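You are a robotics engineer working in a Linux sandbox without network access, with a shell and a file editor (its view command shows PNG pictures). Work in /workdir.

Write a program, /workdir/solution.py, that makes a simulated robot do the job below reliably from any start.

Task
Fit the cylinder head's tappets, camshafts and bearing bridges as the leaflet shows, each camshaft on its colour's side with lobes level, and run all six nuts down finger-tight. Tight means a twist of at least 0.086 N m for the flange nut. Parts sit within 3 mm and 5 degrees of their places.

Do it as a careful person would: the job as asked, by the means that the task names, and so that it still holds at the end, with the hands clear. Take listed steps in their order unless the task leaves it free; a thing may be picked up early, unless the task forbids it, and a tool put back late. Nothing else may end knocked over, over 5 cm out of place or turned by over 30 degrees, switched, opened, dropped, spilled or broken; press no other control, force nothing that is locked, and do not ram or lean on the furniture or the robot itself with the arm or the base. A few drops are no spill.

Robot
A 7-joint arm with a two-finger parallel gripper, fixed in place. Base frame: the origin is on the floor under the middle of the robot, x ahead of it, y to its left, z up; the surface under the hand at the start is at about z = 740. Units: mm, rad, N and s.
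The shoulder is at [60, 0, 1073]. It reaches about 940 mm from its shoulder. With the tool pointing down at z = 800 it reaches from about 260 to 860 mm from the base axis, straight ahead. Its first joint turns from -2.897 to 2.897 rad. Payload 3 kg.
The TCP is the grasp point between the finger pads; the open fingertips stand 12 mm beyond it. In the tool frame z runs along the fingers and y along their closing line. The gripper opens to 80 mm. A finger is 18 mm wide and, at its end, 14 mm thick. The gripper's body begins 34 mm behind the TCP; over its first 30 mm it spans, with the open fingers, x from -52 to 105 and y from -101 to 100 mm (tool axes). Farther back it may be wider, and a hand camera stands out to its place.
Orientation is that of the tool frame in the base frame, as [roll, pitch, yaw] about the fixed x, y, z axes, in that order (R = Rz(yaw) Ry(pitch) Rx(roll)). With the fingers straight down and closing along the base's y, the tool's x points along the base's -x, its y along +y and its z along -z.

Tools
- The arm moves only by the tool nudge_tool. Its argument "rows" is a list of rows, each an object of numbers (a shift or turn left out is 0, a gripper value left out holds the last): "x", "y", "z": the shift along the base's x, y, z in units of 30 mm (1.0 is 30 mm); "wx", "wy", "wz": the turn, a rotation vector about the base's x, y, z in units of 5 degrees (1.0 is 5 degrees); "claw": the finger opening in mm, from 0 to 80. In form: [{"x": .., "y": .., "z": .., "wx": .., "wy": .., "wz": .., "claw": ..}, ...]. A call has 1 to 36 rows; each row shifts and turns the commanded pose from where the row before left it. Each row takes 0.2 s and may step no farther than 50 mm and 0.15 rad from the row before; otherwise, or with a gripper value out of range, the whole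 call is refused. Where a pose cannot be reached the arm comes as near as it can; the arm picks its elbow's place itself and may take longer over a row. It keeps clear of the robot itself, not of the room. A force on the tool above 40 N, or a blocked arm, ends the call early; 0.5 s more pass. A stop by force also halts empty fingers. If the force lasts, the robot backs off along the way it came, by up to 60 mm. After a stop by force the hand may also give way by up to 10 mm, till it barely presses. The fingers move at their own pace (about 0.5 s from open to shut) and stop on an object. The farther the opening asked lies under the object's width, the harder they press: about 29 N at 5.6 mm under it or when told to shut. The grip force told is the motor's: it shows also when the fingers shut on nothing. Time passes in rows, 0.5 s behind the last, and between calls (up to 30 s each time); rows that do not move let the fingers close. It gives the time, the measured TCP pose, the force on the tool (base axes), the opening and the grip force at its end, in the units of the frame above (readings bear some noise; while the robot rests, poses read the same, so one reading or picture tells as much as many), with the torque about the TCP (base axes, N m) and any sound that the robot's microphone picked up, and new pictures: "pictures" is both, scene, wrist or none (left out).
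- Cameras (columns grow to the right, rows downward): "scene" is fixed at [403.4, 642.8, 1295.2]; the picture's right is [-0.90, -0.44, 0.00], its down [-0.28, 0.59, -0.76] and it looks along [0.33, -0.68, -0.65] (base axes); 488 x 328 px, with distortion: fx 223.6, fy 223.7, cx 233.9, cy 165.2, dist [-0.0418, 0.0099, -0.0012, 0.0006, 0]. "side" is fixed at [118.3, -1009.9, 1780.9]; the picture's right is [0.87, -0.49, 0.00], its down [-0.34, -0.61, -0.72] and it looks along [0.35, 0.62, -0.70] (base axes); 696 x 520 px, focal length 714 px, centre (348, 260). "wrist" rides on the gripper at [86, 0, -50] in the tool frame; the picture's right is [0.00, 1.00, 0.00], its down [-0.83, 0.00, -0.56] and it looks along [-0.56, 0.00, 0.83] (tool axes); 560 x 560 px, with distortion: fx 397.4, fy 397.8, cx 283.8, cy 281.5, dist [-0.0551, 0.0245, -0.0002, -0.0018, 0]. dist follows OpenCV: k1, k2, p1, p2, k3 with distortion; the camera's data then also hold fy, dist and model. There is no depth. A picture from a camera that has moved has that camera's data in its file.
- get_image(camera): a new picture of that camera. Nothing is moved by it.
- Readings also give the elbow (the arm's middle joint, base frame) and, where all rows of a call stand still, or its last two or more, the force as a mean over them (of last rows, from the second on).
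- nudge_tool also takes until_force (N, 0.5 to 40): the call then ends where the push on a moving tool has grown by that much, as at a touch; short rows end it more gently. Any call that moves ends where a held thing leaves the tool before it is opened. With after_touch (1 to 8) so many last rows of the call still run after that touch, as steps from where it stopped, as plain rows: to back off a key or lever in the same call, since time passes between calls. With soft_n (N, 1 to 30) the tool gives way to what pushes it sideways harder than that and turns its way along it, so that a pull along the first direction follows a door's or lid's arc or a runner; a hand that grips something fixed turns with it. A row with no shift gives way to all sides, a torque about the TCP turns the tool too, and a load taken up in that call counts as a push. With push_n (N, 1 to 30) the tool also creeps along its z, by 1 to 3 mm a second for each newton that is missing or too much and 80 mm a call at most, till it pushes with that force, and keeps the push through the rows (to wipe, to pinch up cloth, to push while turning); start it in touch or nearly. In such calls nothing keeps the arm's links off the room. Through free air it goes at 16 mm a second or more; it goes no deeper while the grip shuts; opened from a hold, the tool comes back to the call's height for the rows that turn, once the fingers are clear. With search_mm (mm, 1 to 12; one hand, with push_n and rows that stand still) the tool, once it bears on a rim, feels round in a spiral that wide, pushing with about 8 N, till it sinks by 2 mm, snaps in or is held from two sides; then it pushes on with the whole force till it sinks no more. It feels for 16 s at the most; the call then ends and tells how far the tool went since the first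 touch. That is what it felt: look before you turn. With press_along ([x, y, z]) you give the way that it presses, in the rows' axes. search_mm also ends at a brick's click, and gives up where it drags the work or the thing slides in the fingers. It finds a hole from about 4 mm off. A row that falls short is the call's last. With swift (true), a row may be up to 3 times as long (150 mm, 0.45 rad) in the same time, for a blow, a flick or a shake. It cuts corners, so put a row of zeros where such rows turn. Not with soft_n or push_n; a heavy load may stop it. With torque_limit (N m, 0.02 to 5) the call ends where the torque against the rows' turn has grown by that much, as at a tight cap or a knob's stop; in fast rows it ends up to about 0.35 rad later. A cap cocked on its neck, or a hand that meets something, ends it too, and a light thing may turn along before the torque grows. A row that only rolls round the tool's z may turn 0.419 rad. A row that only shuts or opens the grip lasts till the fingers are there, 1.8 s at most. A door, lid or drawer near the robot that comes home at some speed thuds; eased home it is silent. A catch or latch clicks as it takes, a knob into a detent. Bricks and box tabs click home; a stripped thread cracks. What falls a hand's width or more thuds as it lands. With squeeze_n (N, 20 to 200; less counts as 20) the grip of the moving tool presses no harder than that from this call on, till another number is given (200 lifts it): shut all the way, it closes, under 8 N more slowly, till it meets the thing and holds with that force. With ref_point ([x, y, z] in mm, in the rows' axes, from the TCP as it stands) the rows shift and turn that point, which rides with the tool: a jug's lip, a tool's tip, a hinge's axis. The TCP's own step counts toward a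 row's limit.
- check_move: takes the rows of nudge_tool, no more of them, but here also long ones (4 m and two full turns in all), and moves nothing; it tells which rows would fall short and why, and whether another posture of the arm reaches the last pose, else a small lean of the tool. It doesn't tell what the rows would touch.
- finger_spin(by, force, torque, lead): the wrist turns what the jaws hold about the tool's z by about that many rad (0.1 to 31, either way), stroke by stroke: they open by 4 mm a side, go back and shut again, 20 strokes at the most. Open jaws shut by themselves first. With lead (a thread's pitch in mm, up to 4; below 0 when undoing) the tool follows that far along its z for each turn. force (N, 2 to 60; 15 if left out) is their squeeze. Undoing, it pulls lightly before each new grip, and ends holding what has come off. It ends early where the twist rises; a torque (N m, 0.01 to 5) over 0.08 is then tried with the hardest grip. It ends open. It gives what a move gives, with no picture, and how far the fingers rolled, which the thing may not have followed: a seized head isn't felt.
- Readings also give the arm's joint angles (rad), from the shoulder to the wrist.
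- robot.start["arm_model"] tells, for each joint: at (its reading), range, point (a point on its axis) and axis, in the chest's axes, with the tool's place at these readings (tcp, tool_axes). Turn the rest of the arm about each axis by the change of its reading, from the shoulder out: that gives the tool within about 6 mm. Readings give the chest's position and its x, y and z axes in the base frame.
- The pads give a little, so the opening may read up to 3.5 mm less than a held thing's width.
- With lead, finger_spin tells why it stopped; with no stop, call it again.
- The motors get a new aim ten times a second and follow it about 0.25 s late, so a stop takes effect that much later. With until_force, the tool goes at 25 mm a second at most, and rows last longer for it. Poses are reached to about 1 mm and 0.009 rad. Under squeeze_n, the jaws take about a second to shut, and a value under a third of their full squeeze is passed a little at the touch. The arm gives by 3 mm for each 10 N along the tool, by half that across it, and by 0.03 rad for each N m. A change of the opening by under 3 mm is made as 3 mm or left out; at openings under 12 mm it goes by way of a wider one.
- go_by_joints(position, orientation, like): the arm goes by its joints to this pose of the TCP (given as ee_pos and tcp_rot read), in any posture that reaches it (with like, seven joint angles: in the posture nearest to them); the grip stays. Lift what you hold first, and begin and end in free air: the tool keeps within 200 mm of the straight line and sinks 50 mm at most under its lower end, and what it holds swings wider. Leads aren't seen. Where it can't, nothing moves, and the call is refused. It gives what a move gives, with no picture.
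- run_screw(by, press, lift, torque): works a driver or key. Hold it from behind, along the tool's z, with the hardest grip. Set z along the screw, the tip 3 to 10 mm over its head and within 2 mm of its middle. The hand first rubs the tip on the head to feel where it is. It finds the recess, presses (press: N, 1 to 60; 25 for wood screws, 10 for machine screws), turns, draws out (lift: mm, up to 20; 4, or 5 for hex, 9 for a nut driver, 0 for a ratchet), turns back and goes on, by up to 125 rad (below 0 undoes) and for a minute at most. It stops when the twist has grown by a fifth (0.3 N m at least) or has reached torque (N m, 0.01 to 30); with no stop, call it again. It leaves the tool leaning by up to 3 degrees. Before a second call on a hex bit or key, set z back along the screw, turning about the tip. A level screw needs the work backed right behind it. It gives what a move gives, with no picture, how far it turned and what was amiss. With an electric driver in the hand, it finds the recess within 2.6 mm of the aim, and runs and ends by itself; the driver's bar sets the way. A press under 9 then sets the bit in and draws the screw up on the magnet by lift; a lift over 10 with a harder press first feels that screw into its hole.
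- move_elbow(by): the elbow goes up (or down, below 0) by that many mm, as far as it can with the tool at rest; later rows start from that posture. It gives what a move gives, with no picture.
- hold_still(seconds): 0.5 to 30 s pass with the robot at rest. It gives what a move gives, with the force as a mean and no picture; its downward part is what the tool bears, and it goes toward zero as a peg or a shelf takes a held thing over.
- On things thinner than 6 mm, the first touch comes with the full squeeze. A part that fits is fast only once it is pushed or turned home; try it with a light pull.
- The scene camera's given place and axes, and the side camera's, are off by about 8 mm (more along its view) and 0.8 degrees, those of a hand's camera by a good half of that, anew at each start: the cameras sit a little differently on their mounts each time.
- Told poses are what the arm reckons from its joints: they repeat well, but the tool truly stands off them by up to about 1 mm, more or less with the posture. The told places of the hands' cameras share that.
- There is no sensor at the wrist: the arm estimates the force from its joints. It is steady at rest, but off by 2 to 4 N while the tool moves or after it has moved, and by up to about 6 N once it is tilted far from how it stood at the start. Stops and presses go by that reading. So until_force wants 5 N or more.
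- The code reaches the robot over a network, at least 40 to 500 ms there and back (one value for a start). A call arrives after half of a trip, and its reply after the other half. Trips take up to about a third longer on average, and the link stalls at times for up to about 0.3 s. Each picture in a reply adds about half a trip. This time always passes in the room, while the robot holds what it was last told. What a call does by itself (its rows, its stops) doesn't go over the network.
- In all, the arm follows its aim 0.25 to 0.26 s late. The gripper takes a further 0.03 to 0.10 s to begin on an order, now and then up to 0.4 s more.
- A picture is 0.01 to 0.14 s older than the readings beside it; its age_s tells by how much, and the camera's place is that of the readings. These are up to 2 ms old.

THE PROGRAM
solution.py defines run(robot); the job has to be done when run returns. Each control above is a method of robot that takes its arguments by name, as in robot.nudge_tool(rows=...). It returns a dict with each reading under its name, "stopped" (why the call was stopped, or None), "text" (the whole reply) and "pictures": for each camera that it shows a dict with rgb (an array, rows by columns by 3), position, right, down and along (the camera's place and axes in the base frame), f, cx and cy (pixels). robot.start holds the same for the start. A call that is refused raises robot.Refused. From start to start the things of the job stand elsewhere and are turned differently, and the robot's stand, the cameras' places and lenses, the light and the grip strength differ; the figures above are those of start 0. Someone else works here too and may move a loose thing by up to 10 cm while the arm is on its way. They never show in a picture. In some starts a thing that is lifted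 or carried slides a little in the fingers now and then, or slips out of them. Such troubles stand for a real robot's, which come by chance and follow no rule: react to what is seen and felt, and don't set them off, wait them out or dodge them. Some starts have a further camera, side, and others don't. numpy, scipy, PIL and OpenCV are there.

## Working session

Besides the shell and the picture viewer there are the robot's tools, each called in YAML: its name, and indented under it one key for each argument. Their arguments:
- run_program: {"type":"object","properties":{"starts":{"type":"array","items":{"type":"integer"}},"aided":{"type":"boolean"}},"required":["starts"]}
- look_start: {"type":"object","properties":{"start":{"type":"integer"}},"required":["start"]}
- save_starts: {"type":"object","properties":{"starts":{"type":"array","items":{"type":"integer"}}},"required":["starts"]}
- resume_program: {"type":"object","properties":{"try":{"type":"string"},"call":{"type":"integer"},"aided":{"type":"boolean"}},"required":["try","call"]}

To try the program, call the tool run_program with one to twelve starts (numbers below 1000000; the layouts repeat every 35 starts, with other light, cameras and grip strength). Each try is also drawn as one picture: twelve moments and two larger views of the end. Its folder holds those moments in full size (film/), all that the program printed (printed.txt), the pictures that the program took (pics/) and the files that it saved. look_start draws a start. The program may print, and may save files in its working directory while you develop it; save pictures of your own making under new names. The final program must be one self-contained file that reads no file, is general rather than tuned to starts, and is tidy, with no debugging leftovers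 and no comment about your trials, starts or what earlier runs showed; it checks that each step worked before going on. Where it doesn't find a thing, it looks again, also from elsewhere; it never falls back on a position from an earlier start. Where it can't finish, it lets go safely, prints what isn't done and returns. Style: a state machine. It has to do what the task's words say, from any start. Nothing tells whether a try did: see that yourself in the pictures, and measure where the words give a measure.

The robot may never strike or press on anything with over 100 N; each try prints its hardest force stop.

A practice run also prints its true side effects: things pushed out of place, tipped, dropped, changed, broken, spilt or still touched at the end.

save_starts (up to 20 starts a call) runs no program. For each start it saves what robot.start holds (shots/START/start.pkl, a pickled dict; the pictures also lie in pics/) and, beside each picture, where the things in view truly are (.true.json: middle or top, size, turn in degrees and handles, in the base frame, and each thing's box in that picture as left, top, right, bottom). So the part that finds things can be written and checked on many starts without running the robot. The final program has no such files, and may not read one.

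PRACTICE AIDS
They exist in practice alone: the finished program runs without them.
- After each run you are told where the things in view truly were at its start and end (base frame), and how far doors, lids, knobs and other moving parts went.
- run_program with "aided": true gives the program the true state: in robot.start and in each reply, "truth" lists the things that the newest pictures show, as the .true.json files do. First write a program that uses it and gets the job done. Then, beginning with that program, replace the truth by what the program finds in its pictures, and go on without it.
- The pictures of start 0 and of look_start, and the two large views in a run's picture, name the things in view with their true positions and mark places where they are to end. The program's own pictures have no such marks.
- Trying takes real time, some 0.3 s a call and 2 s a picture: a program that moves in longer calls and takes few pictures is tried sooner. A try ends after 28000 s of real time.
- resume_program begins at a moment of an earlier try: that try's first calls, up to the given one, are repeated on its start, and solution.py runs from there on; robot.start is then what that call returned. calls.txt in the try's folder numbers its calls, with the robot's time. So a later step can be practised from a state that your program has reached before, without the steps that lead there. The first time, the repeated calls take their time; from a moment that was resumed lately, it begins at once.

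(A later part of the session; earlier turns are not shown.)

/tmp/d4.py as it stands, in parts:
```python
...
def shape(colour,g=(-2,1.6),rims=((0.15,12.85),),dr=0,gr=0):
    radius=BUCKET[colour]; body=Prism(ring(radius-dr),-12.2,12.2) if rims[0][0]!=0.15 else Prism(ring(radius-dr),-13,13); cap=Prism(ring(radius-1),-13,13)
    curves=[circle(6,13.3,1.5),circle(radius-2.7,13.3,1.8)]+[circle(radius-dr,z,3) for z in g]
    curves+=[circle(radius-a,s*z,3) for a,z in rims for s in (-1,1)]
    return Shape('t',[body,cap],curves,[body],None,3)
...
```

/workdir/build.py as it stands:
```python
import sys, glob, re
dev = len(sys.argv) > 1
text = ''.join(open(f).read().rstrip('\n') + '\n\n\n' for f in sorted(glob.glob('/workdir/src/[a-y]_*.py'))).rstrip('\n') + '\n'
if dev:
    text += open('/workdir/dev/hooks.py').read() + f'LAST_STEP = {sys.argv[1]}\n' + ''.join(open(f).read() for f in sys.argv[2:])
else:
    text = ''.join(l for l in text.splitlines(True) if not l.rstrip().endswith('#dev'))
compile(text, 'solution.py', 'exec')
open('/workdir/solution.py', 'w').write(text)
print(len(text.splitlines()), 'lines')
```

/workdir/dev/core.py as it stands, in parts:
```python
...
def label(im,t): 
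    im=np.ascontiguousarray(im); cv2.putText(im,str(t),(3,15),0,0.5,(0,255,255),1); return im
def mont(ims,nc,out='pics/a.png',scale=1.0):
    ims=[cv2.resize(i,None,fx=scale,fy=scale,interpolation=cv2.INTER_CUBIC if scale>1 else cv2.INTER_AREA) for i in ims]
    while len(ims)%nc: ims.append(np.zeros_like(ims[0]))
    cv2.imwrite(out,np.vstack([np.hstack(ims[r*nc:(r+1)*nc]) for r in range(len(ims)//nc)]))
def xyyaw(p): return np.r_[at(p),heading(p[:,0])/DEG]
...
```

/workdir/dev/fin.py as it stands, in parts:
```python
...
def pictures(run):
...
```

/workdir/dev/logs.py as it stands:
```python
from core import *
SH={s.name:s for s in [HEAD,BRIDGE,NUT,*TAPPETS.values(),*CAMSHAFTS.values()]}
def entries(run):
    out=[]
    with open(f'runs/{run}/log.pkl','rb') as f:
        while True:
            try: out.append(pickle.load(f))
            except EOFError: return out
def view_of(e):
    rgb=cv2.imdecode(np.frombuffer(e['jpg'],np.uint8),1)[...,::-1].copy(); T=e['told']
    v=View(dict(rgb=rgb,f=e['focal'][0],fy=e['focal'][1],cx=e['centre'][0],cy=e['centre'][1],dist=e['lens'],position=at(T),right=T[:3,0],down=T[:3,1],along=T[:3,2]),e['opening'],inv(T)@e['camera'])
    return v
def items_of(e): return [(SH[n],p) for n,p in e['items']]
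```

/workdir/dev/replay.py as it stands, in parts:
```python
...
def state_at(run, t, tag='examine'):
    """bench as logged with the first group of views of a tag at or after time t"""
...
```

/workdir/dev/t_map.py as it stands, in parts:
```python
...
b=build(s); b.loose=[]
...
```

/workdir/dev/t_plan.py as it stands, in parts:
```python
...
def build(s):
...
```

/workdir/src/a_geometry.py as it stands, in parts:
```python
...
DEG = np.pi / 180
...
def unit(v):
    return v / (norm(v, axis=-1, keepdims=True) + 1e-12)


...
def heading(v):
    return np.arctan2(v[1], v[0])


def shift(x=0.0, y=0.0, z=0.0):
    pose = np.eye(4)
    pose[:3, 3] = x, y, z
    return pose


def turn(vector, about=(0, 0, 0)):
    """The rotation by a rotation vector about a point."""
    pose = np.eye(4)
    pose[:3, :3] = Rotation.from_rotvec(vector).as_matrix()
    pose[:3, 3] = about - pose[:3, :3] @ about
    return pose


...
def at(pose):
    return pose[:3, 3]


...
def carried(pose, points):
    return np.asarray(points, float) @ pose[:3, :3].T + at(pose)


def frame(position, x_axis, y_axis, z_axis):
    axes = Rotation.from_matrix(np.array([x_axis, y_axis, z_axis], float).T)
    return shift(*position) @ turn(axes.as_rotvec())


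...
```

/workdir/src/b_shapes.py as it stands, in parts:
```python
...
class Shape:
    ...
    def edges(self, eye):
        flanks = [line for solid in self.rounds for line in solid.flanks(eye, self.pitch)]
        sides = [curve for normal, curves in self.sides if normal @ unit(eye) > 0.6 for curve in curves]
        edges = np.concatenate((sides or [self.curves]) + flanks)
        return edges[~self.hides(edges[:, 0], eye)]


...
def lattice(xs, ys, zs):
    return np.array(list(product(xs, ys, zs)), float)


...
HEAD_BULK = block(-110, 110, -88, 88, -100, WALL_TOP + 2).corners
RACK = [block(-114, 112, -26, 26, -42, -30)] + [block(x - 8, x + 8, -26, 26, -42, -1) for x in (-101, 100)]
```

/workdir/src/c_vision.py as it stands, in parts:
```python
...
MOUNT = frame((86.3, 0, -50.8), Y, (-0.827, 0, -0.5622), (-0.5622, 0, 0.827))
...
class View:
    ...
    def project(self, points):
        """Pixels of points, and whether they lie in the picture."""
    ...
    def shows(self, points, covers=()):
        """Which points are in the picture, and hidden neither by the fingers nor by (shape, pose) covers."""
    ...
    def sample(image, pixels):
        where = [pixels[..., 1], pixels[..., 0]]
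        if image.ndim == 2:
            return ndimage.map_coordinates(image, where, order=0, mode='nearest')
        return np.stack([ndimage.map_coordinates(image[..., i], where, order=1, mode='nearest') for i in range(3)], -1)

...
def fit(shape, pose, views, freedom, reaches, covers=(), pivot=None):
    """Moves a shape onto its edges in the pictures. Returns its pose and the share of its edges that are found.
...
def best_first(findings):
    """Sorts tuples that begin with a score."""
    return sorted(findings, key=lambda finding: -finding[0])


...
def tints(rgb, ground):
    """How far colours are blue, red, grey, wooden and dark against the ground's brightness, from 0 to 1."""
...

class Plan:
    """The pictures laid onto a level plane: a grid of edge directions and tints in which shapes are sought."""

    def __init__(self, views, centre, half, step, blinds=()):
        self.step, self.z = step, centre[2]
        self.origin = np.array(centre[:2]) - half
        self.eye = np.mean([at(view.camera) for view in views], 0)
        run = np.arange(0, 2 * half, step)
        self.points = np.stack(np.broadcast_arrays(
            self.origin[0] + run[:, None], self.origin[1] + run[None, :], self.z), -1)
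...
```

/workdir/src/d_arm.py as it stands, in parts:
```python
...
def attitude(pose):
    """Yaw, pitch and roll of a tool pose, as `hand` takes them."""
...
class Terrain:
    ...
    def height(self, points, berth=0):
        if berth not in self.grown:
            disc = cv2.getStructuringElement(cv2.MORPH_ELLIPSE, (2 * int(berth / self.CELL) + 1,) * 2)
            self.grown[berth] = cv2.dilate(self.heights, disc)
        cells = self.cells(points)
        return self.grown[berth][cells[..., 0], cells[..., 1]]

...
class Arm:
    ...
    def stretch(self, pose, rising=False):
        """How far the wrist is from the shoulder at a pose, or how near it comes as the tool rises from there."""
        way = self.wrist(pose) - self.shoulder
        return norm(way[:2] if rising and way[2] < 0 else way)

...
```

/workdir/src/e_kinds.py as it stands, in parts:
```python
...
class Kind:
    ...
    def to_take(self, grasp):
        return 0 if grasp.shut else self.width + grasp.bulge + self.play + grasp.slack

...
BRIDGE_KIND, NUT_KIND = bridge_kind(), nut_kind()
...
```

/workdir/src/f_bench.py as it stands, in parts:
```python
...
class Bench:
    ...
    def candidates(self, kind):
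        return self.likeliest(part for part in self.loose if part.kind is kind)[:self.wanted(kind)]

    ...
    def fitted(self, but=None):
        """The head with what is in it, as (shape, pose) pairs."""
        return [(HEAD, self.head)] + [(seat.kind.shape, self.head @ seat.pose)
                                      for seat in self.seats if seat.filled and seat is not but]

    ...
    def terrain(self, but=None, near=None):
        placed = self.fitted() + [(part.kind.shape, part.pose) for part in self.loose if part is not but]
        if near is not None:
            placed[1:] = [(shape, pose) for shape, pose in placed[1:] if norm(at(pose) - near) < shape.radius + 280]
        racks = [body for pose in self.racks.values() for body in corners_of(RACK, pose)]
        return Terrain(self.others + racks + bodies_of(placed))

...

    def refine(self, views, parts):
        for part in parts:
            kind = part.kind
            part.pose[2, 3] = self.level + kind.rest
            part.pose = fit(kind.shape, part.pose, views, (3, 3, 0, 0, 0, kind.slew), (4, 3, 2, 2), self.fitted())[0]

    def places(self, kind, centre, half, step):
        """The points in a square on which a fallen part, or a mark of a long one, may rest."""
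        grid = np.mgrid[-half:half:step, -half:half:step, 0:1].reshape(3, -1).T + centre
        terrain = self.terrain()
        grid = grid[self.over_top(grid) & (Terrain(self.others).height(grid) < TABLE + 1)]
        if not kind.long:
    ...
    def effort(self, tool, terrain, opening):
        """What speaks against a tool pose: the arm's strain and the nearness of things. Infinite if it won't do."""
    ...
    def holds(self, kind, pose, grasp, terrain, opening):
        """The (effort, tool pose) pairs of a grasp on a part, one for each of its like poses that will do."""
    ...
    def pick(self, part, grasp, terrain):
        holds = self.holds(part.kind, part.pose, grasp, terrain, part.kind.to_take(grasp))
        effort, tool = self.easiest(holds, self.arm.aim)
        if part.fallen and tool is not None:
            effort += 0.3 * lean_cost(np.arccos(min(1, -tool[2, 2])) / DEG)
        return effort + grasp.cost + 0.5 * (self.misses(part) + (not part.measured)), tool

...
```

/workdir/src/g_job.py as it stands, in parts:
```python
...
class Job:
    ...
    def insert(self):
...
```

```bash
cd /workdir && python3 - <<'EOF'
import sys; sys.path.insert(0,'dev'); from ed import sub
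sub('f_bench.py','''    def refine(self, views, parts):
        for part in parts:
            kind = part.kind
            part.pose[2, 3] = self.level + kind.rest
            part.pose = fit(kind.shape, part.pose, views, (3, 3, 0, 0, 0, kind.slew), (4, 3, 2, 2), self.fitted())[0]
''','''    def refine(self, views, parts):
        """Fits parts that lie as laid out onto their edges. A camshaft's grey hub tells which way round it is."""
        covers = self.fitted()
        for part in parts:
            kind = part.kind
            part.pose[2, 3] = self.level + kind.rest
            fits = [fit(kind.shape, part.pose @ turn(yaw * Z), views, (3, 3, 0, 0, 0, kind.slew), (4, 3, 2, 2), covers)
                    for yaw in ((0, np.pi) if kind.rolls_in_seat else (0,))]
            part.pose = best_first((quality + 0.5 * greyness(carried(pose, HUB), views, covers), pose)
                                   for pose, quality in fits)[0][1]
''')
sub('c_vision.py','''class Plan:
    """The pictures laid''','''def greyness(points, views, covers):
    """How grey some points are in the pictures that show them, from 0 to 1."""
    colours = np.concatenate([view.sample(view.rgb, view.project(points[view.shows(points, covers)])[0])
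                              for view in views])
    return tints(colours, 0)['grey'].sum() / max(1, len(colours))


class Plan:
    """The pictures laid''')
sub('b_shapes.py','''RACK = [''','''HUB = lattice((-123, -119, -115), (-8, 0, 8), [15])    # points on the top of a camshaft's hub
RACK = [''')
EOF
python3 build.py 6 && cat dev/core.py | head -30 && cat dev/t_plan.py && cat dev/t_b1.py
```

```text
2189 lines
import glob as _g, os as _o
_d=_o.path.dirname(_o.path.abspath(__file__))+'/../src/'
for _f in sorted(_g.glob(_d+'[a-y]_*.py')): exec(compile(open(_f).read(),_f,'exec'))
import pickle, time, json, sys
np.set_printoptions(precision=2,suppress=True,linewidth=200)
def overlay(view,items,s=1.0,gamma=1.0,rot=True):
    im=cv2.resize(np.ascontiguousarray(view.rgb[...,::-1]),None,fx=s,fy=s,interpolation=cv2.INTER_CUBIC)
    if gamma!=1: im=(255*(im/255.)**gamma).astype(np.uint8)
    for it in items:
        shape,pose=it[:2]; covers=it[2] if len(it)>2 else ()
        e=traced_in(pose,shape.edges(carried(inv(pose),at(view.camera))))[:,0]; e=e[view.shows(e,covers)]
        for p in view.project(e)[0]: cv2.circle(im,tuple(int(v) for v in np.round(((p+.5)*s-.5)*16)),12,(0,255,0),-1,cv2.LINE_AA,4)
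    return cv2.rotate(im,cv2.ROTATE_180) if rot else im
def label(im,t): 
    im=np.ascontiguousarray(im); cv2.putText(im,str(t),(3,15),0,0.5,(0,255,255),1); return im
def mont(ims,nc,out='pics/a.png',scale=1.0):
    ims=[cv2.resize(i,None,fx=scale,fy=scale,interpolation=cv2.INTER_CUBIC if scale>1 else cv2.INTER_AREA) for i in ims]
    while len(ims)%nc: ims.append(np.zeros_like(ims[0]))
    cv2.imwrite(out,np.vstack([np.hstack(ims[r*nc:(r+1)*nc]) for r in range(len(ims)//nc)]))
def xyyaw(p): return np.r_[at(p),heading(p[:,0])/DEG]
def crop(view,items,P,half,size=300,gamma=0.7,draw=True):
    c=view.project(np.array(P,float))[0]; S=size/2/half; M=np.array([[-S,0,size/2+S*c[0]],[0,-S,size/2+S*c[1]]])
    im=cv2.warpAffine(np.ascontiguousarray(view.rgb[...,::-1]),M,(size,size),flags=cv2.INTER_CUBIC); im=(255*(im/255.)**gamma).astype(np.uint8)
    for it in items if draw else []:
        shape,pose=it[:2]; covers=it[2] if len(it)>2 else ()
        e=traced_in(pose,shape.edges(carried(inv(pose),at(view.camera))))[:,0]; e=e[view.shows(e,covers)]
        for p in view.project(e)[0]: cv2.circle(im,tuple(int(v) for v in np.round((M[:,:2]@p+M[:,2])*16)),14,(0,255,0),-1,cv2.LINE_AA,4)
    return im
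from core import *
H,TR=pickle.load(open('dev/lay.pkl','rb'))
class R: pass
def build(s):
    r=R(); r.start=pickle.load(open(f'shots/{s}/start.pkl','rb')); arm=Arm(r)
    yaw=heading(H[s][:,0]); loc=carried(turn(-yaw*Z),at(H[s])); loc[:2]=np.round(loc[:2]/25)*25; loc[2]=840; head=flat(*carried(turn(yaw*Z),loc),yaw)
    b=Bench(arm,head)
    for t in TR[s]:
        n=t['name']; k=TAPPET_KINDS['blue' if 'wide' in n else 'red'] if 'tappet' in n else CAMSHAFT_KINDS[n.split()[0]] if 'cam' in n else BRIDGE_KIND if 'bridge' in n else NUT_KIND
        p=flat(*t['centre'][:2],740+k.rest,t['yaw']*DEG)@shift(12 if 'cam' in n else 0); b.loose.append(Part(k,p))
        if 'cam' in n: b.racks[k]=p
    return b
if __name__=='__main__':
  for s in map(int,sys.argv[1:]):
    b=build(s); out=[]; t=time.time()
    for it in range(30):
        op=[x for x in b.seats if not x.filled]
        if not op: break
        seats=[x for x in op if x.step==op[0].step]; parts=[p for p in b.loose if any(p.kind is x.kind for x in seats)]
        m=b.best_move(seats) if parts else None
        if m is None:
            if parts: out.append(f'STUCK {parts[0].kind.name} {[carried(inv(b.head),at(p.pose))[:2].round() for p in parts]}')
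            for x in seats: x.filled=True
            b.loose=[p for p in b.loose if p not in parts]; continue
        a=np.array(attitude(m.pick))/DEG
        if m.cost>14: out.append(f"{m.part.kind.name}{carried(inv(b.head),at(m.part.pose))[:2].round()} c{m.cost:.1f} p{a[1]:.0f} r{a[2]:.0f} y{at(m.grasp.tool)[1]:.0f} "+('' if m.seat else 'ASIDE '+m.grasp.use))
        k=m.part.kind
        if 'cam' in k.name and (m.cost>3 or not m.grasp.bulge): out.append(f'CAM c{m.cost:.1f} b{m.grasp.bulge:.1f} r{a[2]:.0f}')
        ov=shift(z=k.peek)@m.pick
        if b.arm.route(ov,b.terrain(),hand_points(round(k.to_take(m.grasp)))) is None: out.append(f'NOWAY pick {k.name} {b.arm.stretch(ov):.0f}')
        lo=min(b.arm.stretch(ov),b.arm.stretch(shift(z=k.peek)@m.place))
        if lo<215: out.append(f'low {k.name} {lo:.0f}')
        b.arm.aim=shift(z=k.peek-15)@m.pick; b.loose.remove(m.part)
        if m.grasp.use not in('drag','push') and b.arm.route(shift(z=k.entry+7 if m.seat else 20)@m.place,b.terrain(),np.r_[hand_points(round(k.width+m.grasp.bulge)),carried(m.held,k.shape.skin)]) is None: out.append(f'NOWAY place {k.name}')
        if m.seat: m.seat.filled=True
        else: m.part.pose=m.place@m.held; b.loose.append(m.part)
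        b.arm.aim=shift(z=k.peek)@m.place
    if out: print(s,round(time.time()-t),'; '.join(out)[:420],flush=True)
from replay import *
run,t=sys.argv[1].split(':')
b,G,kind=state_at(run,float(t))
part=Part(kind,G[0]['items'][0][1],3,fallen=True); b.adopt(part)
print(hp(b,part.pose), heading((inv(b.head)@part.pose)[:,1])/DEG, part.fallen, 'robot in head', carried(inv(b.head),b.arm.shoulder).round())
terrain=b.terrain(but=part)
for g in kind.grasps+(kind.rescues if part.fallen else []):
    c,p=b.pick(part,g,terrain)
    if c<np.inf:
        e={'drag': b.slid, 'push': b.slid, 'tip': b.toppled}.get(g.use, b.set_aside)(part,g,p,terrain)
        print(g.use,at(g.tool).round(),(np.array(attitude(p))/DEG).round(),f'{c:.1f}',None if e is None else hp(b,e@inv(g.tool)))
```

```bash
cd /workdir && cat > dev/t_28.py <<'EOF'
from t_plan import *
s=int(sys.argv[1]); b=build(s)
hp=lambda p: at(inv(b.head)@p).round()
print('robot in head',carried(inv(b.head),b.arm.shoulder).round(), 'head',xyyaw(b.head))
for p in b.loose: print(p.kind.name,hp(p.pose)[:2],round(heading((inv(b.head)@p.pose)[:,1])/DEG) if p.kind.long else '',end='; ')
print()
for x in b.seats:
    if x.step<4: x.filled=True
b.loose=[p for p in b.loose if 'tappet' not in p.kind.name]
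for part in b.candidates(BRIDGE_KIND):
    print('bridge',hp(part.pose)); terrain=b.terrain(but=part); kind=part.kind; n=0
    for g in kind.grasps:
        c,p=b.pick(part,g,terrain)
        if c<np.inf and n<8:
            n+=1
            e={'drag': b.slid, 'push': b.slid, 'tip': b.toppled}.get(g.use, b.set_aside)(part,g,p,terrain)
            print('  ',g.use,at(g.tool).round(),(np.array(attitude(p))/DEG).round(),f'{c:.1f}',None if e is None else hp(e@inv(g.tool)))
EOF
python3 dev/t_28.py 28; ls shots/483/pics
```

```text
robot in head [-107. -483.  233.] head [477.3  265.17 840.   -45.  ]
blue camshaft [275.  20.] 78; blue tappet [-414.  -49.] ; blue tappet [-267.   -2.] ; blue tappet [-323.  186.] ; blue tappet [-195.  147.] ; red camshaft [290.  92.] 78; red tappet [-366.    1.] ; red tappet [-228.  -73.] ; red tappet [-395.  142.] ; red tappet [-315.  116.] ; bridge [-355. -115.] 84; bridge [-285. -137.] 95; bridge [-145.  -14.] 99; nut [ 151. -206.] ; nut [185. -84.] ; nut [ 365. -168.] ; 
bridge [-355. -115.  -89.]
   fit [0. 0. 7.] [39. -0. -0.] 0.6 [-350. -105.  -89.]
   fit [0. 0. 7.] [39. 12.  0.] 1.8 [-350. -105.  -89.]
   fit [0. 0. 7.] [ 39. -12.  -0.] 1.8 [-350. -105.  -89.]
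   fit [0. 0. 7.] [39. 22. -0.] 3.2 [-350. -105.  -89.]
   fit [0. 0. 7.] [ 39. -22.  -0.] 3.2 [-350. -105.  -89.]
   fit [0. 0. 7.] [39. 32.  0.] 4.9 [-350. -105.  -89.]
   fit [0. 0. 7.] [ 39. -32.  -0.] 4.9 [-350. -105.  -89.]
   fit [0. 0. 7.] [39. 44.  0.] 7.4 [-350. -105.  -89.]
bridge [-285. -137.  -89.]
   fit [0. 0. 7.] [50. -0. -0.] 0.6 [-280. -140.  -89.]
   fit [0. 0. 7.] [50. 12.  0.] 1.8 [-280. -140.  -89.]
   fit [0. 0. 7.] [ 50. -12.  -0.] 1.8 [-280. -140.  -89.]
   fit [0. 0. 7.] [50. 22.  0.] 3.2 [-280. -140.  -89.]
   fit [0. 0. 7.] [ 50. -22.  -0.] 3.2 [-280. -140.  -89.]
   fit [0. 0. 7.] [50. 32.  0.] 4.9 [-280. -140.  -89.]
   fit [0. 0. 7.] [ 50. -32.  -0.] 5.0 [-280. -140.  -89.]
   fit [0. 0. 7.] [50. 44.  0.] 7.3 [-280. -140.  -89.]
bridge [-145.  -14.  -89.]
   push [   0. -100.    6.] [-36. -22.  -0.] 13.7 None
   push [   0. -100.    6.] [-36. -30.  -0.] 15.0 None
   push [   0. -100.    6.] [-36. -22.   0.] 9.8 None
   push [   0. -100.    6.] [-36. -30.  -0.] 11.1 None
000_scene.json
000_scene.png
000_scene.true.json
000_side.json
000_side.png
000_side.true.json
000_wrist.json
000_wrist.png
000_wrist.true.json
```

```bash
cd /workdir && cat > dev/t_28b.py <<'EOF'
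from t_plan import *
s=int(sys.argv[1]); b=build(s)
hp=lambda p: at(inv(b.head)@p).round()
for x in b.seats:
    if x.step<4: x.filled=True
b.loose=[p for p in b.loose if 'tappet' not in p.kind.name]
part=[p for p in b.candidates(BRIDGE_KIND) if abs(hp(p.pose)[0]+145)<5][0]; terrain=b.terrain(but=part); kind=part.kind
for g in kind.grasps:
    if g.use!='push': continue
    for eff,pick in b.holds(kind,part.pose,g,terrain,0):
        print('pick',hp(pick),(np.array(attitude(inv(b.head)@pick))/DEG).round(),eff)
        outwards = unit((at(pick) - at(part.pose)) * [1, 1, 0]); body = carried(part.pose, kind.shape.skin); way=-outwards
        for L in range(10,170,10):
            st=shift(*way*L)
            print('   ',L,hp(st@part.pose)[:2],terrain.height(carried(st,body)).max(),round(b.effort(st@pick,terrain,0),1),round(b.arm.stretch(st@pick)),[round(e,1) for e,_ in b.holds(kind,st@part.pose,kind.grasps[0],terrain,32)])
            if b.effort(st@pick,terrain,0)==np.inf: break
EOF
python3 dev/t_28b.py 28; cat dev/t_map.py | head -30
```

```text
pick [-129. -113.  -83.] [  9. -22.   0.] 4.335659354960719
    10 [-147.   -4.] 739.0 inf 316 []
pick [-129. -113.  -83.] [  9. -30.  -0.] 4.335659354960719
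    10 [-147.   -4.] 739.0 inf 323 []
pick [-161.   85.  -83.] [  9. -22.   0.] 0.4057468847124933
    10 [-143.  -24.] 739.0 0.4 488 []
    20 [-142.  -34.] 739.0 0.4 478 []
    30 [-140.  -43.] 739.0 0.8 468 []
    40 [-139.  -53.] 739.0 0.8 459 []
    50 [-137.  -63.] 739.0 1.4 449 []
    60 [-136.  -73.] 739.0 2.4 439 []
    70 [-134.  -83.] 739.0 2.4 430 []
    80 [-133.  -93.] 739.0 4.4 420 []
    90 [-131. -103.] 739.0 inf 411 []
pick [-161.   85.  -83.] [  9. -30.   0.] 0.4057468847124933
    10 [-143.  -24.] 739.0 0.4 492 []
    20 [-142.  -34.] 739.0 0.4 483 []
    30 [-140.  -43.] 739.0 0.4 473 []
    40 [-139.  -53.] 739.0 0.4 464 []
    50 [-137.  -63.] 739.0 0.4 454 []
    60 [-136.  -73.] 739.0 0.4 445 []
    70 [-134.  -83.] 739.0 0.4 435 []
    80 [-133.  -93.] 739.0 0.8 426 []
    90 [-131. -103.] 739.0 0.8 416 []
    100 [-129. -113.] 739.0 1.4 407 []
    110 [-128. -122.] 739.0 1.4 397 []
    120 [-126. -132.] 739.0 2.4 388 []
    130 [-125. -142.] 739.0 2.4 378 [np.float64(4.1), np.float64(2.9)]
    140 [-123. -152.] 739.0 inf 369 [np.float64(0.3), np.float64(3.0)]
from t_plan import *
# t_map.py layout kind : where round the head a fallen upright part can be picked
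s=int(sys.argv[1]); kind={'nut':NUT_KIND,'tap':TAPPET_KINDS['blue']}[sys.argv[2]]
b=build(s); b.loose=[]
for x in b.seats: x.filled=x.step<(6 if kind is NUT_KIND else 2)
r=kind.width/2+(2 if kind is NUT_KIND else 0); solid=Terrain(corners_of([q for q in HEAD.solids if q.corners[:,2].min()<-95],b.head))
terrain=b.terrain()
for y in range(140,-141,-10):
    row=''
    for x in list(range(-170,-95,6))+[-60,-30,0,30,60]+list(range(98,171,6)):
        pose=b.head@flat(x,y,-100+kind.rest,0.3)
        if solid.height(at(pose),int(r)-1)>TABLE+1: row+='#'; continue
        part=Part(kind,pose,3,measured=True); c=np.inf
        for g in kind.grasps:
            c=min(c,b.pick(part,g,terrain)[0]-g.cost)
            if c<1.5: break
        row+='.' if c<1.5 else '+' if c<3.5 else '*' if c<np.inf else 'X'
    print(f'{y:5d} {row}',flush=True)
```

View /workdir/shots/483/pics/000_side.png

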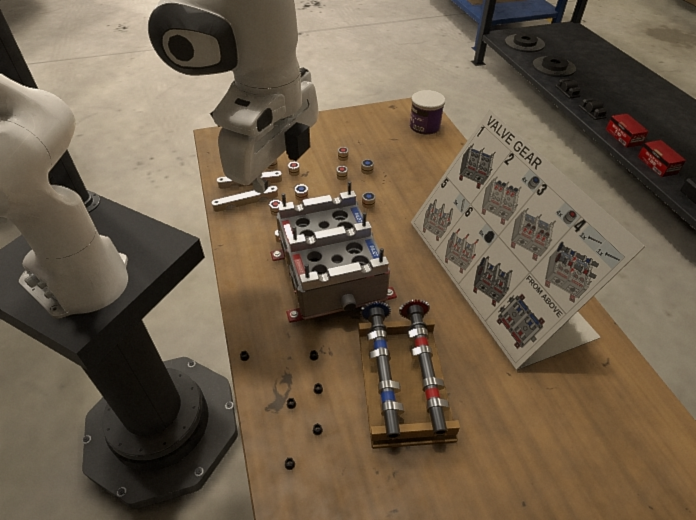

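```bash
cd /workdir && cat dev/replay.py; cat dev/hooks.py | head -70; ./ev 036_start483 | tail -22 | cut -c1-200
```

```text
from logs import *
class R: pass
def bench_of(run, idx, filled):
    E=entries(run); e=E[idx]; s=int(run.split('start')[1])%35
    r=R(); r.start=pickle.load(open(f'shots/{s}/start.pkl','rb')); arm=Arm(r)
    b=Bench(arm,e['head']); b.others=[x for x in E if 'others' in x][-1]['others']
    K={k.name:k for k in KINDS}
    b.loose=[Part(K[n],p,1.4) for n,p in e['items']]
    for st in b.seats: st.filled=filled(st)
    return b,E
K={k.name:k for k in KINDS}
def state_at(run, t, tag='examine'):
    """bench as logged with the first group of views of a tag at or after time t"""
    E=entries(run); i=next(i for i,e in enumerate(E) if e['tag']==tag and e['t']>=t-0.6); e=E[i]
    group=[x for x in E[i:i+9] if x['tag']==tag and x['t']==e['t']]
    s=int(run.split('start')[1])%35
    r=R(); r.start=pickle.load(open(f'shots/{s}/start.pkl','rb')); arm=Arm(r); arm.aim=e['aim']
    b=Bench(arm,e['head']); b.others=others_of(run)
    b.loose=[Part(K[n],p,sc,fallen=f) for n,p,sc,f in e['loose']]; b.racks={K[n]:p for n,p in e['racks'].items()}
    for st,f in zip(b.seats,e['filled']): st.filled=f
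    return b,group,K[e['kind']]
def hp(b,pose): return f"{at(inv(b.head)@pose).round()} t{np.arccos(np.clip(pose[2,2],-1,1))/DEG:.0f}"
def others_of(run):
    import glob
    for d in sorted(glob.glob('runs/*_'+run.split('_')[1]), key=lambda d: (d[5:] != run, d[5:] > run, -int(d[5:8]))):
        try: return [x for x in entries(d[5:]) if 'others' in x][0]['others']
        except (IndexError, FileNotFoundError): pass


import pickle, time as _time
np.set_printoptions(precision=1, suppress=True, linewidth=250)
_clock = [0.0]
def watch(robot):
    for name in ('nudge_tool', 'finger_spin', 'hold_still', 'go_by_joints'):
        def wrapped(f=getattr(robot, name), **k):
            r = f(**k); _clock[0] = r.get('time', _clock[0])
            if r.get('stopped') and 'as much as was asked' not in r['stopped']: note('STOP', r['stopped'][:160], r['ee_pos'], r['force'])
            if 'heard' in r['text'] or 'sound' in r['text']: note('SOUND', [l for l in r['text'].split('\n') if 'heard' in l or 'sound' in l])
            return r
        try: setattr(robot, name, wrapped)
        except Exception as e: print('no wrap', e)
    def image(f=robot.get_image, **k):
        r = f(**k); _truth[0] = r.get('truth'); return r
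    robot.get_image = image
_truth = [None]
def six(p): return str(at(p).round(1)) + str((turn_of(p) / DEG).round(1))
def note(*a):
    with open('notes.txt', 'a') as f: print(f'{_clock[0]:.0f}', *[f'{x:.2f}' if isinstance(x, (float, np.floating)) else x for x in a], file=f)
_kept = [0]
def keep(tag, view, items, **extra):
    d = dict(tag=tag, t=_clock[0], jpg=cv2.imencode('.jpg', view.rgb[..., ::-1], [1, 97, cv2.IMWRITE_JPEG_SAMPLING_FACTOR, cv2.IMWRITE_JPEG_SAMPLING_FACTOR_444])[1].tobytes(), focal=view.focal, centre=view.centre, lens=view.lens, told=view.told, camera=view.camera,
             truth=getattr(view, 'truth', None), opening=view.opening, items=[(it[0].name, it[1]) for it in items], **extra)
    with open('log.pkl', 'ab') as f: pickle.dump(d, f)
    note('  #', _kept[0], tag); _kept[0] += 1
def snapshot(job, kind, spot):
    b = job.bench
    return dict(head=b.head, kind=kind.name, spot=spot, filled=[s.filled for s in b.seats], racks={k.name: p for k, p in b.racks.items()},
                loose=[(p.kind.name, p.pose, p.score, p.fallen) for p in b.loose], aim=job.arm.aim)
def inventory(bench, leads=None):
    for kind in KINDS:
        ps = [p for p in bench.loose if p.kind is kind]
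        if (ps or bench.wanted(kind)) and (leads is None or len(ps) != bench.wanted(kind)): note('  have', kind.name, bench.wanted(kind), ' '.join(f'{at(inv(bench.head) @ p.pose)[:2].round()}{p.score:.2f}' for p in ps))
    if leads is not None: note('  leads', ' | '.join(f's{p.score:.2f} {at(inv(bench.head) @ p.pose).round()} t{np.arccos(p.pose[2, 2]) / DEG:.0f}' for p in leads))
_look = Job.look
def _look2(self):
    v = _look(self); v.truth = _truth[0]; return v
Job.look = _look2
def tilts():
    return ' '.join(f"{t['name'][0]}{t['tilt']}" for t in _truth[0] or () if 'camshaft' in t['name'] and t['centre'][2] > 850)
414 == SEARCH
442 leads 
442 == SEARCH
474 leads 
474 == SEARCH
507 leads 
```

```bash
cd /workdir && cat > dev/t_28c.py <<'EOF'
from replay import *
b,G,kind=state_at('036_start483',440,'search')
for x in b.seats: x.filled=x.step<4
hq=lambda p: at(inv(b.head)@p).round()
print([ (p.kind.name,hq(p.pose)[:2]) for p in b.loose if p.kind is not NUT_KIND])
part=[p for p in b.loose if p.kind is BRIDGE_KIND and abs(hq(p.pose)[0]+145)<8][0]; terrain=b.terrain(but=part); kind=part.kind
for g in kind.grasps:
    for eff,pick in b.holds(kind,part.pose,g,terrain,kind.to_take(g)):
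        print(g.use,'pick',hq(pick),(np.array(attitude(inv(b.head)@pick))/DEG).round(),eff)
        if g.use!='push': continue
        outwards = unit((at(pick) - at(part.pose)) * [1, 1, 0]); body = carried(part.pose, kind.shape.skin); way=-outwards
        for L in range(10,170,10):
            st=shift(*way*L); e=b.effort(st@pick,terrain,0)
            if e==np.inf: break
            if L>60: print('   ',L,hq(st@part.pose)[:2],terrain.height(carried(st,body)).max(),round(e,1),[(h.use,at(h.tool)[1],round(float(x),1)) for h in kind.grasps[:-6:8] for x,_ in b.holds(kind,st@part.pose,h,terrain,32)])
EOF
python3 dev/t_28c.py
```

```text
[('bridge', array([-145.,  -13.]))]
push pick [-130. -112.  -83.] [  9. -22.   0.] 4.354873289346977
push pick [-130. -112.  -83.] [  9. -30.   0.] 4.354873289346977
push pick [-160.   85.  -83.] [  9. -22.   0.] 0.418219844948716
    70 [-134.  -83.] 739.0 2.4 [('drag', np.float64(-62.0), 1.1), ('drag', np.float64(-72.0), 0.3)]
    80 [-133.  -93.] 739.0 4.4 [('drag', np.float64(-50.0), 2.1), ('drag', np.float64(-62.0), 0.3), ('drag', np.float64(-72.0), 0.5)]
push pick [-160.   85.  -83.] [  9. -30.   0.] 0.418219844948716
    70 [-134.  -83.] 739.0 0.4 [('drag', np.float64(-62.0), 1.1), ('drag', np.float64(-72.0), 0.3)]
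    80 [-133.  -93.] 739.0 0.8 [('drag', np.float64(-50.0), 2.1), ('drag', np.float64(-62.0), 0.3), ('drag', np.float64(-72.0), 0.5)]
    90 [-131. -102.] 739.0 0.8 [('drag', np.float64(-50.0), 0.3), ('drag', np.float64(-62.0), 0.5), ('drag', np.float64(-72.0), 0.6)]
    100 [-130. -112.] 739.0 0.8 [('fit', np.float64(-30.0), 2.1), ('drag', np.float64(-50.0), 0.4), ('drag', np.float64(-62.0), 0.6), ('drag', np.float64(-72.0), 0.7)]
    110 [-128. -122.] 739.0 1.4 [('fit', np.float64(-15.0), 4.0), ('fit', np.float64(15.0), 2.8), ('fit', np.float64(-30.0), 0.3), ('drag', np.float64(-50.0), 0.6), ('drag', np.float64(-62.0), 0.7), ('drag', np.float64(-72.0), 0.9)]
    120 [-127. -132.] 739.0 2.4 [('fit', np.float64(-15.0), 0.6), ('fit', np.float64(15.0), 2.9), ('fit', np.float64(-30.0), 0.4), ('drag', np.float64(-50.0), 0.7), ('drag', np.float64(-62.0), 0.9)]
    130 [-125. -142.] 739.0 2.4 [('fit', np.float64(0.0), 2.9), ('fit', np.float64(0.0), 2.1), ('fit', np.float64(-15.0), 0.3), ('fit', np.float64(15.0), 5.1), ('fit', np.float64(-30.0), 0.6), ('drag', np.float64(-50.0), 0.9)]
    140 [-124. -152.] 739.0 4.4 [('fit', np.float64(0.0), 3.0), ('fit', np.float64(0.0), 0.3), ('fit', np.float64(-15.0), 2.8), ('fit', np.float64(-15.0), 0.5), ('fit', np.float64(15.0), 4.0), ('fit', np.float64(-30.0), 0.7)]
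```

```bash
cd /workdir && python3 dev/t_28.py 32 | head -2; python3 - <<'EOF'
import sys; sys.path.insert(0,'dev')
from fin import *
P=pictures('035_start452'); H=pickle.load(open('dev/lay.pkl','rb'))[0][32]
for i,p in enumerate(P):
    T=frame(p['position'],p['right'],p['down'],p['along'])@inv(MOUNT)
    if p['t']>400 and p['t']<760: print(i,round(p['t']),at(inv(H)@T).round(),end=' | ')
print(len(P))
EOF
cat runs/035_start452/printed.txt
```

```text
robot in head [ -58. -533.  233.] head [477.3  335.88 840.   -45.  ]
blue camshaft [343.  16.] 84; blue tappet [-434.   22.] ; blue tappet [-149.   12.] ; blue tappet [-271.   53.] ; blue tappet [-198.  139.] ; red camshaft [350.  89.] 84; red tappet [-325.  145.] ; red tappet [-199.   83.] ; red tappet [-445.  105.] ; red tappet [-268.  129.] ; bridge [-386.  -93.] 69; bridge [-302. -120.] 83; bridge [-170. -116.] 79; nut [185. -51.] ; nut [ 217. -129.] ; nut [ 384. -127.] ; 
63 403 [-24. -47.  49.] | 64 406 [-25. -48.  50.] | 65 414 [-24. -48. 101.] | 66 417 [-42.  37. 102.] | 67 420 [-43. -43. 102.] | 68 425 [-381.  -96.  -31.] | 69 434 [-380.  -97.  -47.] | 70 441 [ 6. -4. 82.] | 71 450 [ 6. -3. 94.] | 72 455 [-296. -122.  -28.] | 73 464 [-296. -122.  -46.] | 74 472 [106.  -3.  85.] | 75 474 [105.  -4.  82.] | 76 482 [105.  -4.  94.] | 77 487 [-165. -119.  -28.] | 78 497 [-165. -120.  -45.] | 79 506 [-151. -113.  237.] | 80 510 [-175. -113.  237.] | 81 515 [-163. -135.  237.] | 82 548 [-185.  -60.  129.] | 83 553 [-139. -141.  129.] | 84 559 [-224. -152.  129.] | 85 594 [-42.  38. 102.] | 86 596 [-43. -42. 102.] | 87 603 [-186. -114.  -33.] | 88 612 [-186. -117.  -49.] | 89 620 [-204. -107.  -62.] | 90 632 [-204.  -54.  131.] | 91 637 [-158. -135.  132.] | 92 642 [-242. -146.  131.] | 93 678 [-222. -105.  -18.] | 94 700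 [-232. -115.  234.] | 95 705 [-246.  -98.  234.] | 96 714 [-218.  -92.  237.] | 97 747 [-253. -145.  131.] | 98 752 [-169. -134.  131.] | 99 758 [-215.  -54.  130.] | 134
Not done: the bridge at [-100.    0.] mm from the middle of the head.
Not done: the nut at [  0. -69.] mm from the middle of the head.
Not done: the nut at [ 0. 69.] mm from the middle of the head.
Not done: the nut at [-100.  -69.] mm from the middle of the head.
Not done: the nut at [-100.   69.] mm from the middle of the head.
Not done: the nut at [100. -69.] mm from the middle of the head.
Not done: the nut at [100.  69.] mm from the middle of the head.
```

```bash
cd /workdir && python3 - <<'EOF'
import sys; sys.path.insert(0,'dev')
from fin import *
P=pictures('035_start452'); H=pickle.load(open('dev/lay.pkl','rb'))[0][32]
for i,p in enumerate(P):
    T=frame(p['position'],p['right'],p['down'],p['along'])@inv(MOUNT)
    if i>=99: print(i,round(p['t']),at(inv(H)@T).round(),end=' | ')
ims=[label(cv2.resize(cv2.rotate(cv2.imread(P[i]['file']),cv2.ROTATE_180),(280,280),interpolation=cv2.INTER_AREA),f"{i} t{P[i]['t']:.0f}") for i in (77,78,83,87,88,89,91,93,98,100,103,106)]
mont(ims,4)
EOF
awk '$2>596 && $2<700' runs/035_start452/calls.txt | cut -c1-110 | head -60
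```

```text
99 758 [-215.  -54.  130.] | 100 788 [-215. -108.  -31.] | 101 796 [-216. -108.  -46.] | 102 805 [-172.  -75.  237.] | 103 809 [-184.  -53.  237.] | 104 814 [-160.  -53.  237.] | 105 847 [-182. -135.  129.] | 106 852 [-106. -135.  128.] | 107 858 [-144.  -43.  128.] | 108 892 [-43.  38. 101.] | 109 895 [-43. -43. 101.] | 110 902 [287.  29. 254.] | 111 905 [ 247. -139.  255.] | 112 909 [ 85. 131. 247.] | 113 912 [-91. 132. 246.] | 114 915 [-245.   51.  255.] | 115 918 [-296. -114.  255.] | 116 923 [   6. -175.  255.] | 117 926 [  6. -39. 255.] | 118 937 [281.  35. 255.] | 119 940 [ 233. -125.  254.] | 120 945 [ 64. 141. 246.] | 121 948 [-135.  133.  247.] | 122 951 [-254.   50.  254.] | 123 954 [-305. -117.  254.] | 124 958 [ -13. -170.  255.] | 125 961 [-13. -34. 255.] | 126 975 [342.  70. 254.] | 127 978 [301. -98. 254.] | 128 982 [132. 239. 254.] | 129 986 [-95. 245. 255.] | 130 989 [-235.  118.  254.] | 131 992 [-305.  -46.  255.] | 132 997 [  32. -113.  255.] | 133 1000 [ 31.  24. 255.] | 306 596.2 s nudge_tool
307 596.5 s get_image
308 597.9 s check_move
309 602.6 s nudge_tool
310 602.9 s get_image
311 604.4 s nudge_tool
312 607.4 s nudge_tool
313 608.4 s nudge_tool
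314 609.6 s nudge_tool
315 611.3 s nudge_tool
316 611.6 s get_image
317 612.4 s check_move
318 620.1 s nudge_tool
319 620.4 s get_image
320 621.8 s nudge_tool
321 625.0 s nudge_tool
322 626.3 s nudge_tool
323 628.1 s nudge_tool
324 628.8 s check_move
325 631.2 s nudge_tool
326 631.6 s get_image
327 632.3 s check_move
328 636.7 s nudge_tool
329 637.1 s get_image
330 637.8 s check_move
331 642.1 s nudge_tool
332 642.4 s get_image
333 672.9 s check_move
334 677.3 s nudge_tool
335 677.6 s get_image
336 679.1 s nudge_tool
337 682.0 s nudge_tool
338 683.3 s nudge_tool
339 684.3 s nudge_tool
340 686.1 s nudge_tool
341 689.7 s nudge_tool
342 691.4 s nudge_tool
343 692.6 s nudge_tool
344 695.5 s nudge_tool
345 696.1 s check_move
```

View /workdir/pics/a.png

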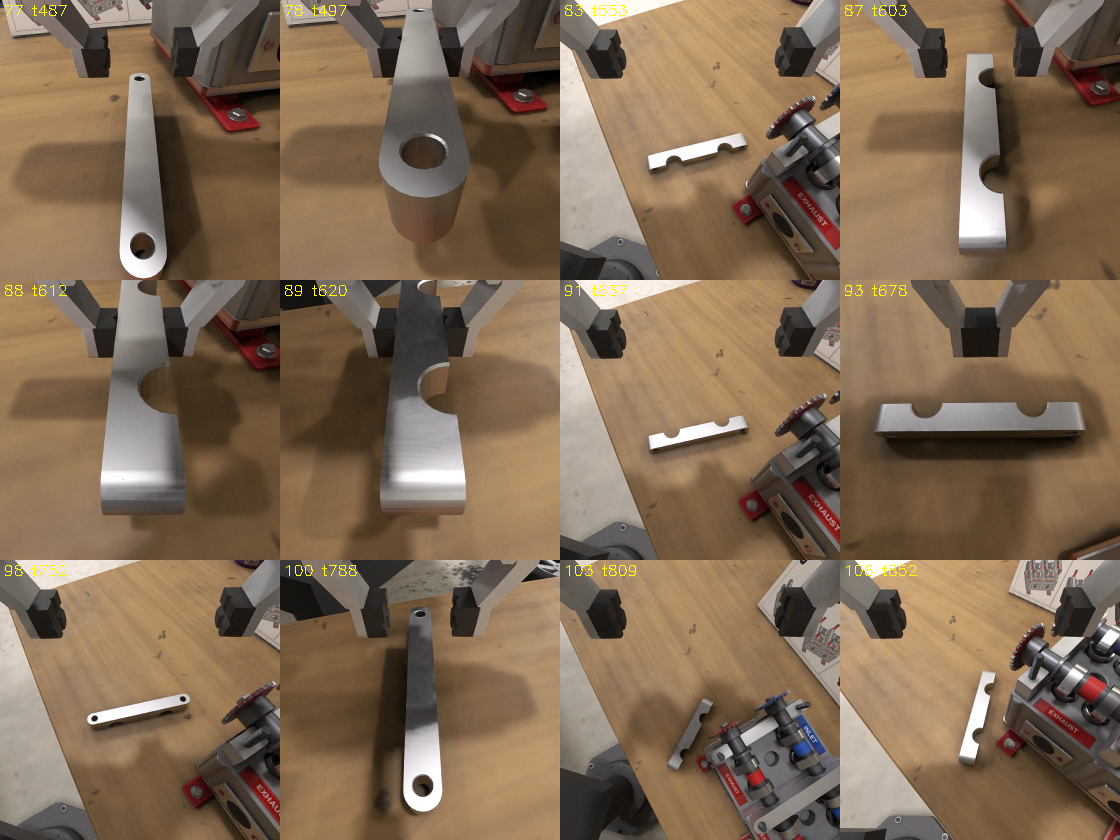

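```bash
cd /workdir && ./n 036_start462 690 830 190 | grep -v '^[0-9]*   #' | head -70
```

```text
693 STOP the twist at the wrist rose to the torque asked for [428.9, 286.9, 903.5] [1.3, 0.3, 0.7]
693 spin rolled 0.0 left 0.0 gap -0.42 [-0.3 -0.6 0.4][the twist at the wrist rose to the torque asked for
694 head q0.70 [-0.2 -0. -0.3][0. 0. -0.]
694 verify nut q0.72 [0.1 0.1 -0.1][0. 0. -13.6] 
694 # 117 verify
694 move nut [246.9 -7.1 -94. ] fit c1.2 [-8.6 -0. -0. ] -> [0. 69. 52.] [120. -0. 0.]
700 peek q0.88 [-0.1 0.3 -0.9][0. 0. -10.]
700 # 118 peek
700 move nut [246.7 -7.3 -94.9] fit c0.7 [-18.7 -0. -0. ] -> [0. 69. 52.] [120. -0. 0.]
703 peek q0.84 [0.3 -0. 0. ][0. 0. -0.9]
703 # 119 peek
707 down 0.00 [-0.2 0.3 -0.6][0.1 -0. -0.1]
707 settled [-0.2 0.3 -0.6][0.1 -0. -0.1]
708 grip 12.50 38.70
710 held nut q0.75 [0.2 0.2 0.5][-0. 0.1 0. ] w 12.50
710 # 120 held
717 held nut q1.00 [0. 0.2 0.6][-0. 0.1 0. ] w 12.50
717 # 121 held
717 head q0.46 [-0. -0.2 -0.1][0. 0. 0.]
717 align [-0.2 0.8 0.5][-0.1 0.1 0.2] 0.88
717 # 122 align
718 held nut q1.00 [-0.1 0.2 0.7][-0. 0. -0.] w 12.50
718 # 123 held
718 head q0.45 [-0.1 -0.4 -0.4][0. 0. 0.]
718 align [0.5 0.3 -0.5][-0.1 0.1 0.2] 0.59
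718 # 124 align
721 insert gap 8.92 [-0.5 0.3 -8.9][-0.1 0.1 0.2] [-0.8, 1.5, -0.2]
726 STOP the jaws are shut, and hold nothing [526.1, 384.0, 910.8] [-1.4, 2.6, -1.0]
726 spin rolled 0.0 left 7.5 gap 7.61 [-0.3 0.3 -7.6][- the jaws are shut, and hold nothing
730 STOP the jaws are shut, and hold nothing [526.7, 383.1, 910.7] [-2.2, 3.4, 0.8]
730 spin rolled 0.0 left 7.5 gap 7.51 [0.4 -0.6 -7.5][- the jaws are shut, and hold nothing
733 STOP the jaws are shut, and hold nothing [526.2, 384.0, 910.7] [-0.9, 1.9, 0.9]
733 spin rolled 0.0 left 7.5 gap 7.51 [-0.4 0.2 -7.5][the jaws are shut, and hold nothing
737 STOP the jaws are shut, and hold nothing [526.8, 383.4, 910.6] [-0.5, 2.5, 0.2]
737 spin rolled 0.0 left 7.5 gap 7.41 [0.1 -0.6 -7.4][- the jaws are shut, and hold nothing
740 STOP the jaws are shut, and hold nothing [526.2, 384.2, 910.7] [-0.1, 2.4, 0.1]
740 spin rolled 0.0 left 7.5 gap 7.51 [-0.6 0.2 -7.5][- the jaws are shut, and hold nothing
744 STOP the jaws are shut, and hold nothing [526.5, 382.9, 910.3] [-1.2, 2.6, 0.7]
744 spin rolled 0.0 left 7.5 gap 7.11 [0.6 -0.4 -7.1][the jaws are shut, and hold nothing
746 STOP the jaws are shut, and hold nothing [526.5, 382.9, 910.3] [-0.9, 3.0, 0.4]
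746 undo 0.00 gap 7.11 0.00 19.80 the jaws are shut, and hold nothing
748 STOP the jaws are shut, and hold nothing [526.5, 382.9, 910.3] [-1.0, 2.9, 0.5]
748 undo 0.00 gap 7.11 0.00 19.20 the jaws are shut, and hold nothing
751 STOP the jaws are shut, and hold nothing [526.5, 382.9, 910.3] [-1.0, 2.7, 0.4]
751 undo 0.00 gap 7.11 0.00 19.50 the jaws are shut, and hold nothing
751 LOST nut [0.6 68.4 58.7]
767 # 125 again
767 # 126 again
767 # 127 again
767 have nut 5 [308. -31.]1.41 [343. -88.]1.39 [199. -160.]1.32
767 leads s2.30 [27. 81. 1.] t177 | s1.94 [17. 39. 42.] t102 | s1.84 [2. -58. 65.] t102 | s1.82 [-24. -68. 6.] t103 | s1.81 [-23. 73. 7.] t97 | s1.80 [-24. -28. 15.] t107
799 examined s2.26 [27.4 81. 5.5] t1 | s1.98 [22.5 52.3 14.9] t102 | s1.54 [16.7 41.8 41.3] t103 | s1.51 [-0.4 69.1 55.5] t3 | s1.40 [51.5 71. 5.1] t99
799 # 128 examine
799 # 129 examine
799 # 130 examine
814 head q0.50 [0.1 -0.1 -0.6][0. 0. 0.]
814 verify blue camshaft q0.73 [-0.3 -0.1 -0. ][1.1 -0.1 -0. ] 
814 # 131 verify
817 head q0.52 [0.2 -0.5 -0.4][0. 0. -0.]
817 verify red camshaft q0.75 [0.3 0.1 -0.1][0.4 0.1 0.1] 
817 # 132 verify
817 move nut [199.2 -160.3 -94. ] fit c1.1 [74.8 -0. -0. ] -> [0. 69. 52.] [120. -0. 0.]
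823 peek q0.89 [-0.1 0.8 -1. ][0. 0. 36.5]
823 # 133 peek
823 move nut [198.5 -159.9 -95. ] fit c0.6 [51.3 -0. -0. ] -> [0. 69. 52.] [120. -0. 0.]
826 peek q0.92 [0.3 0.1 0. ][0. 0. 1.6]
826 # 134 peek
830 down 0.00 [-1.2 0. -0.3][-0.4 0.1 0.1]
```

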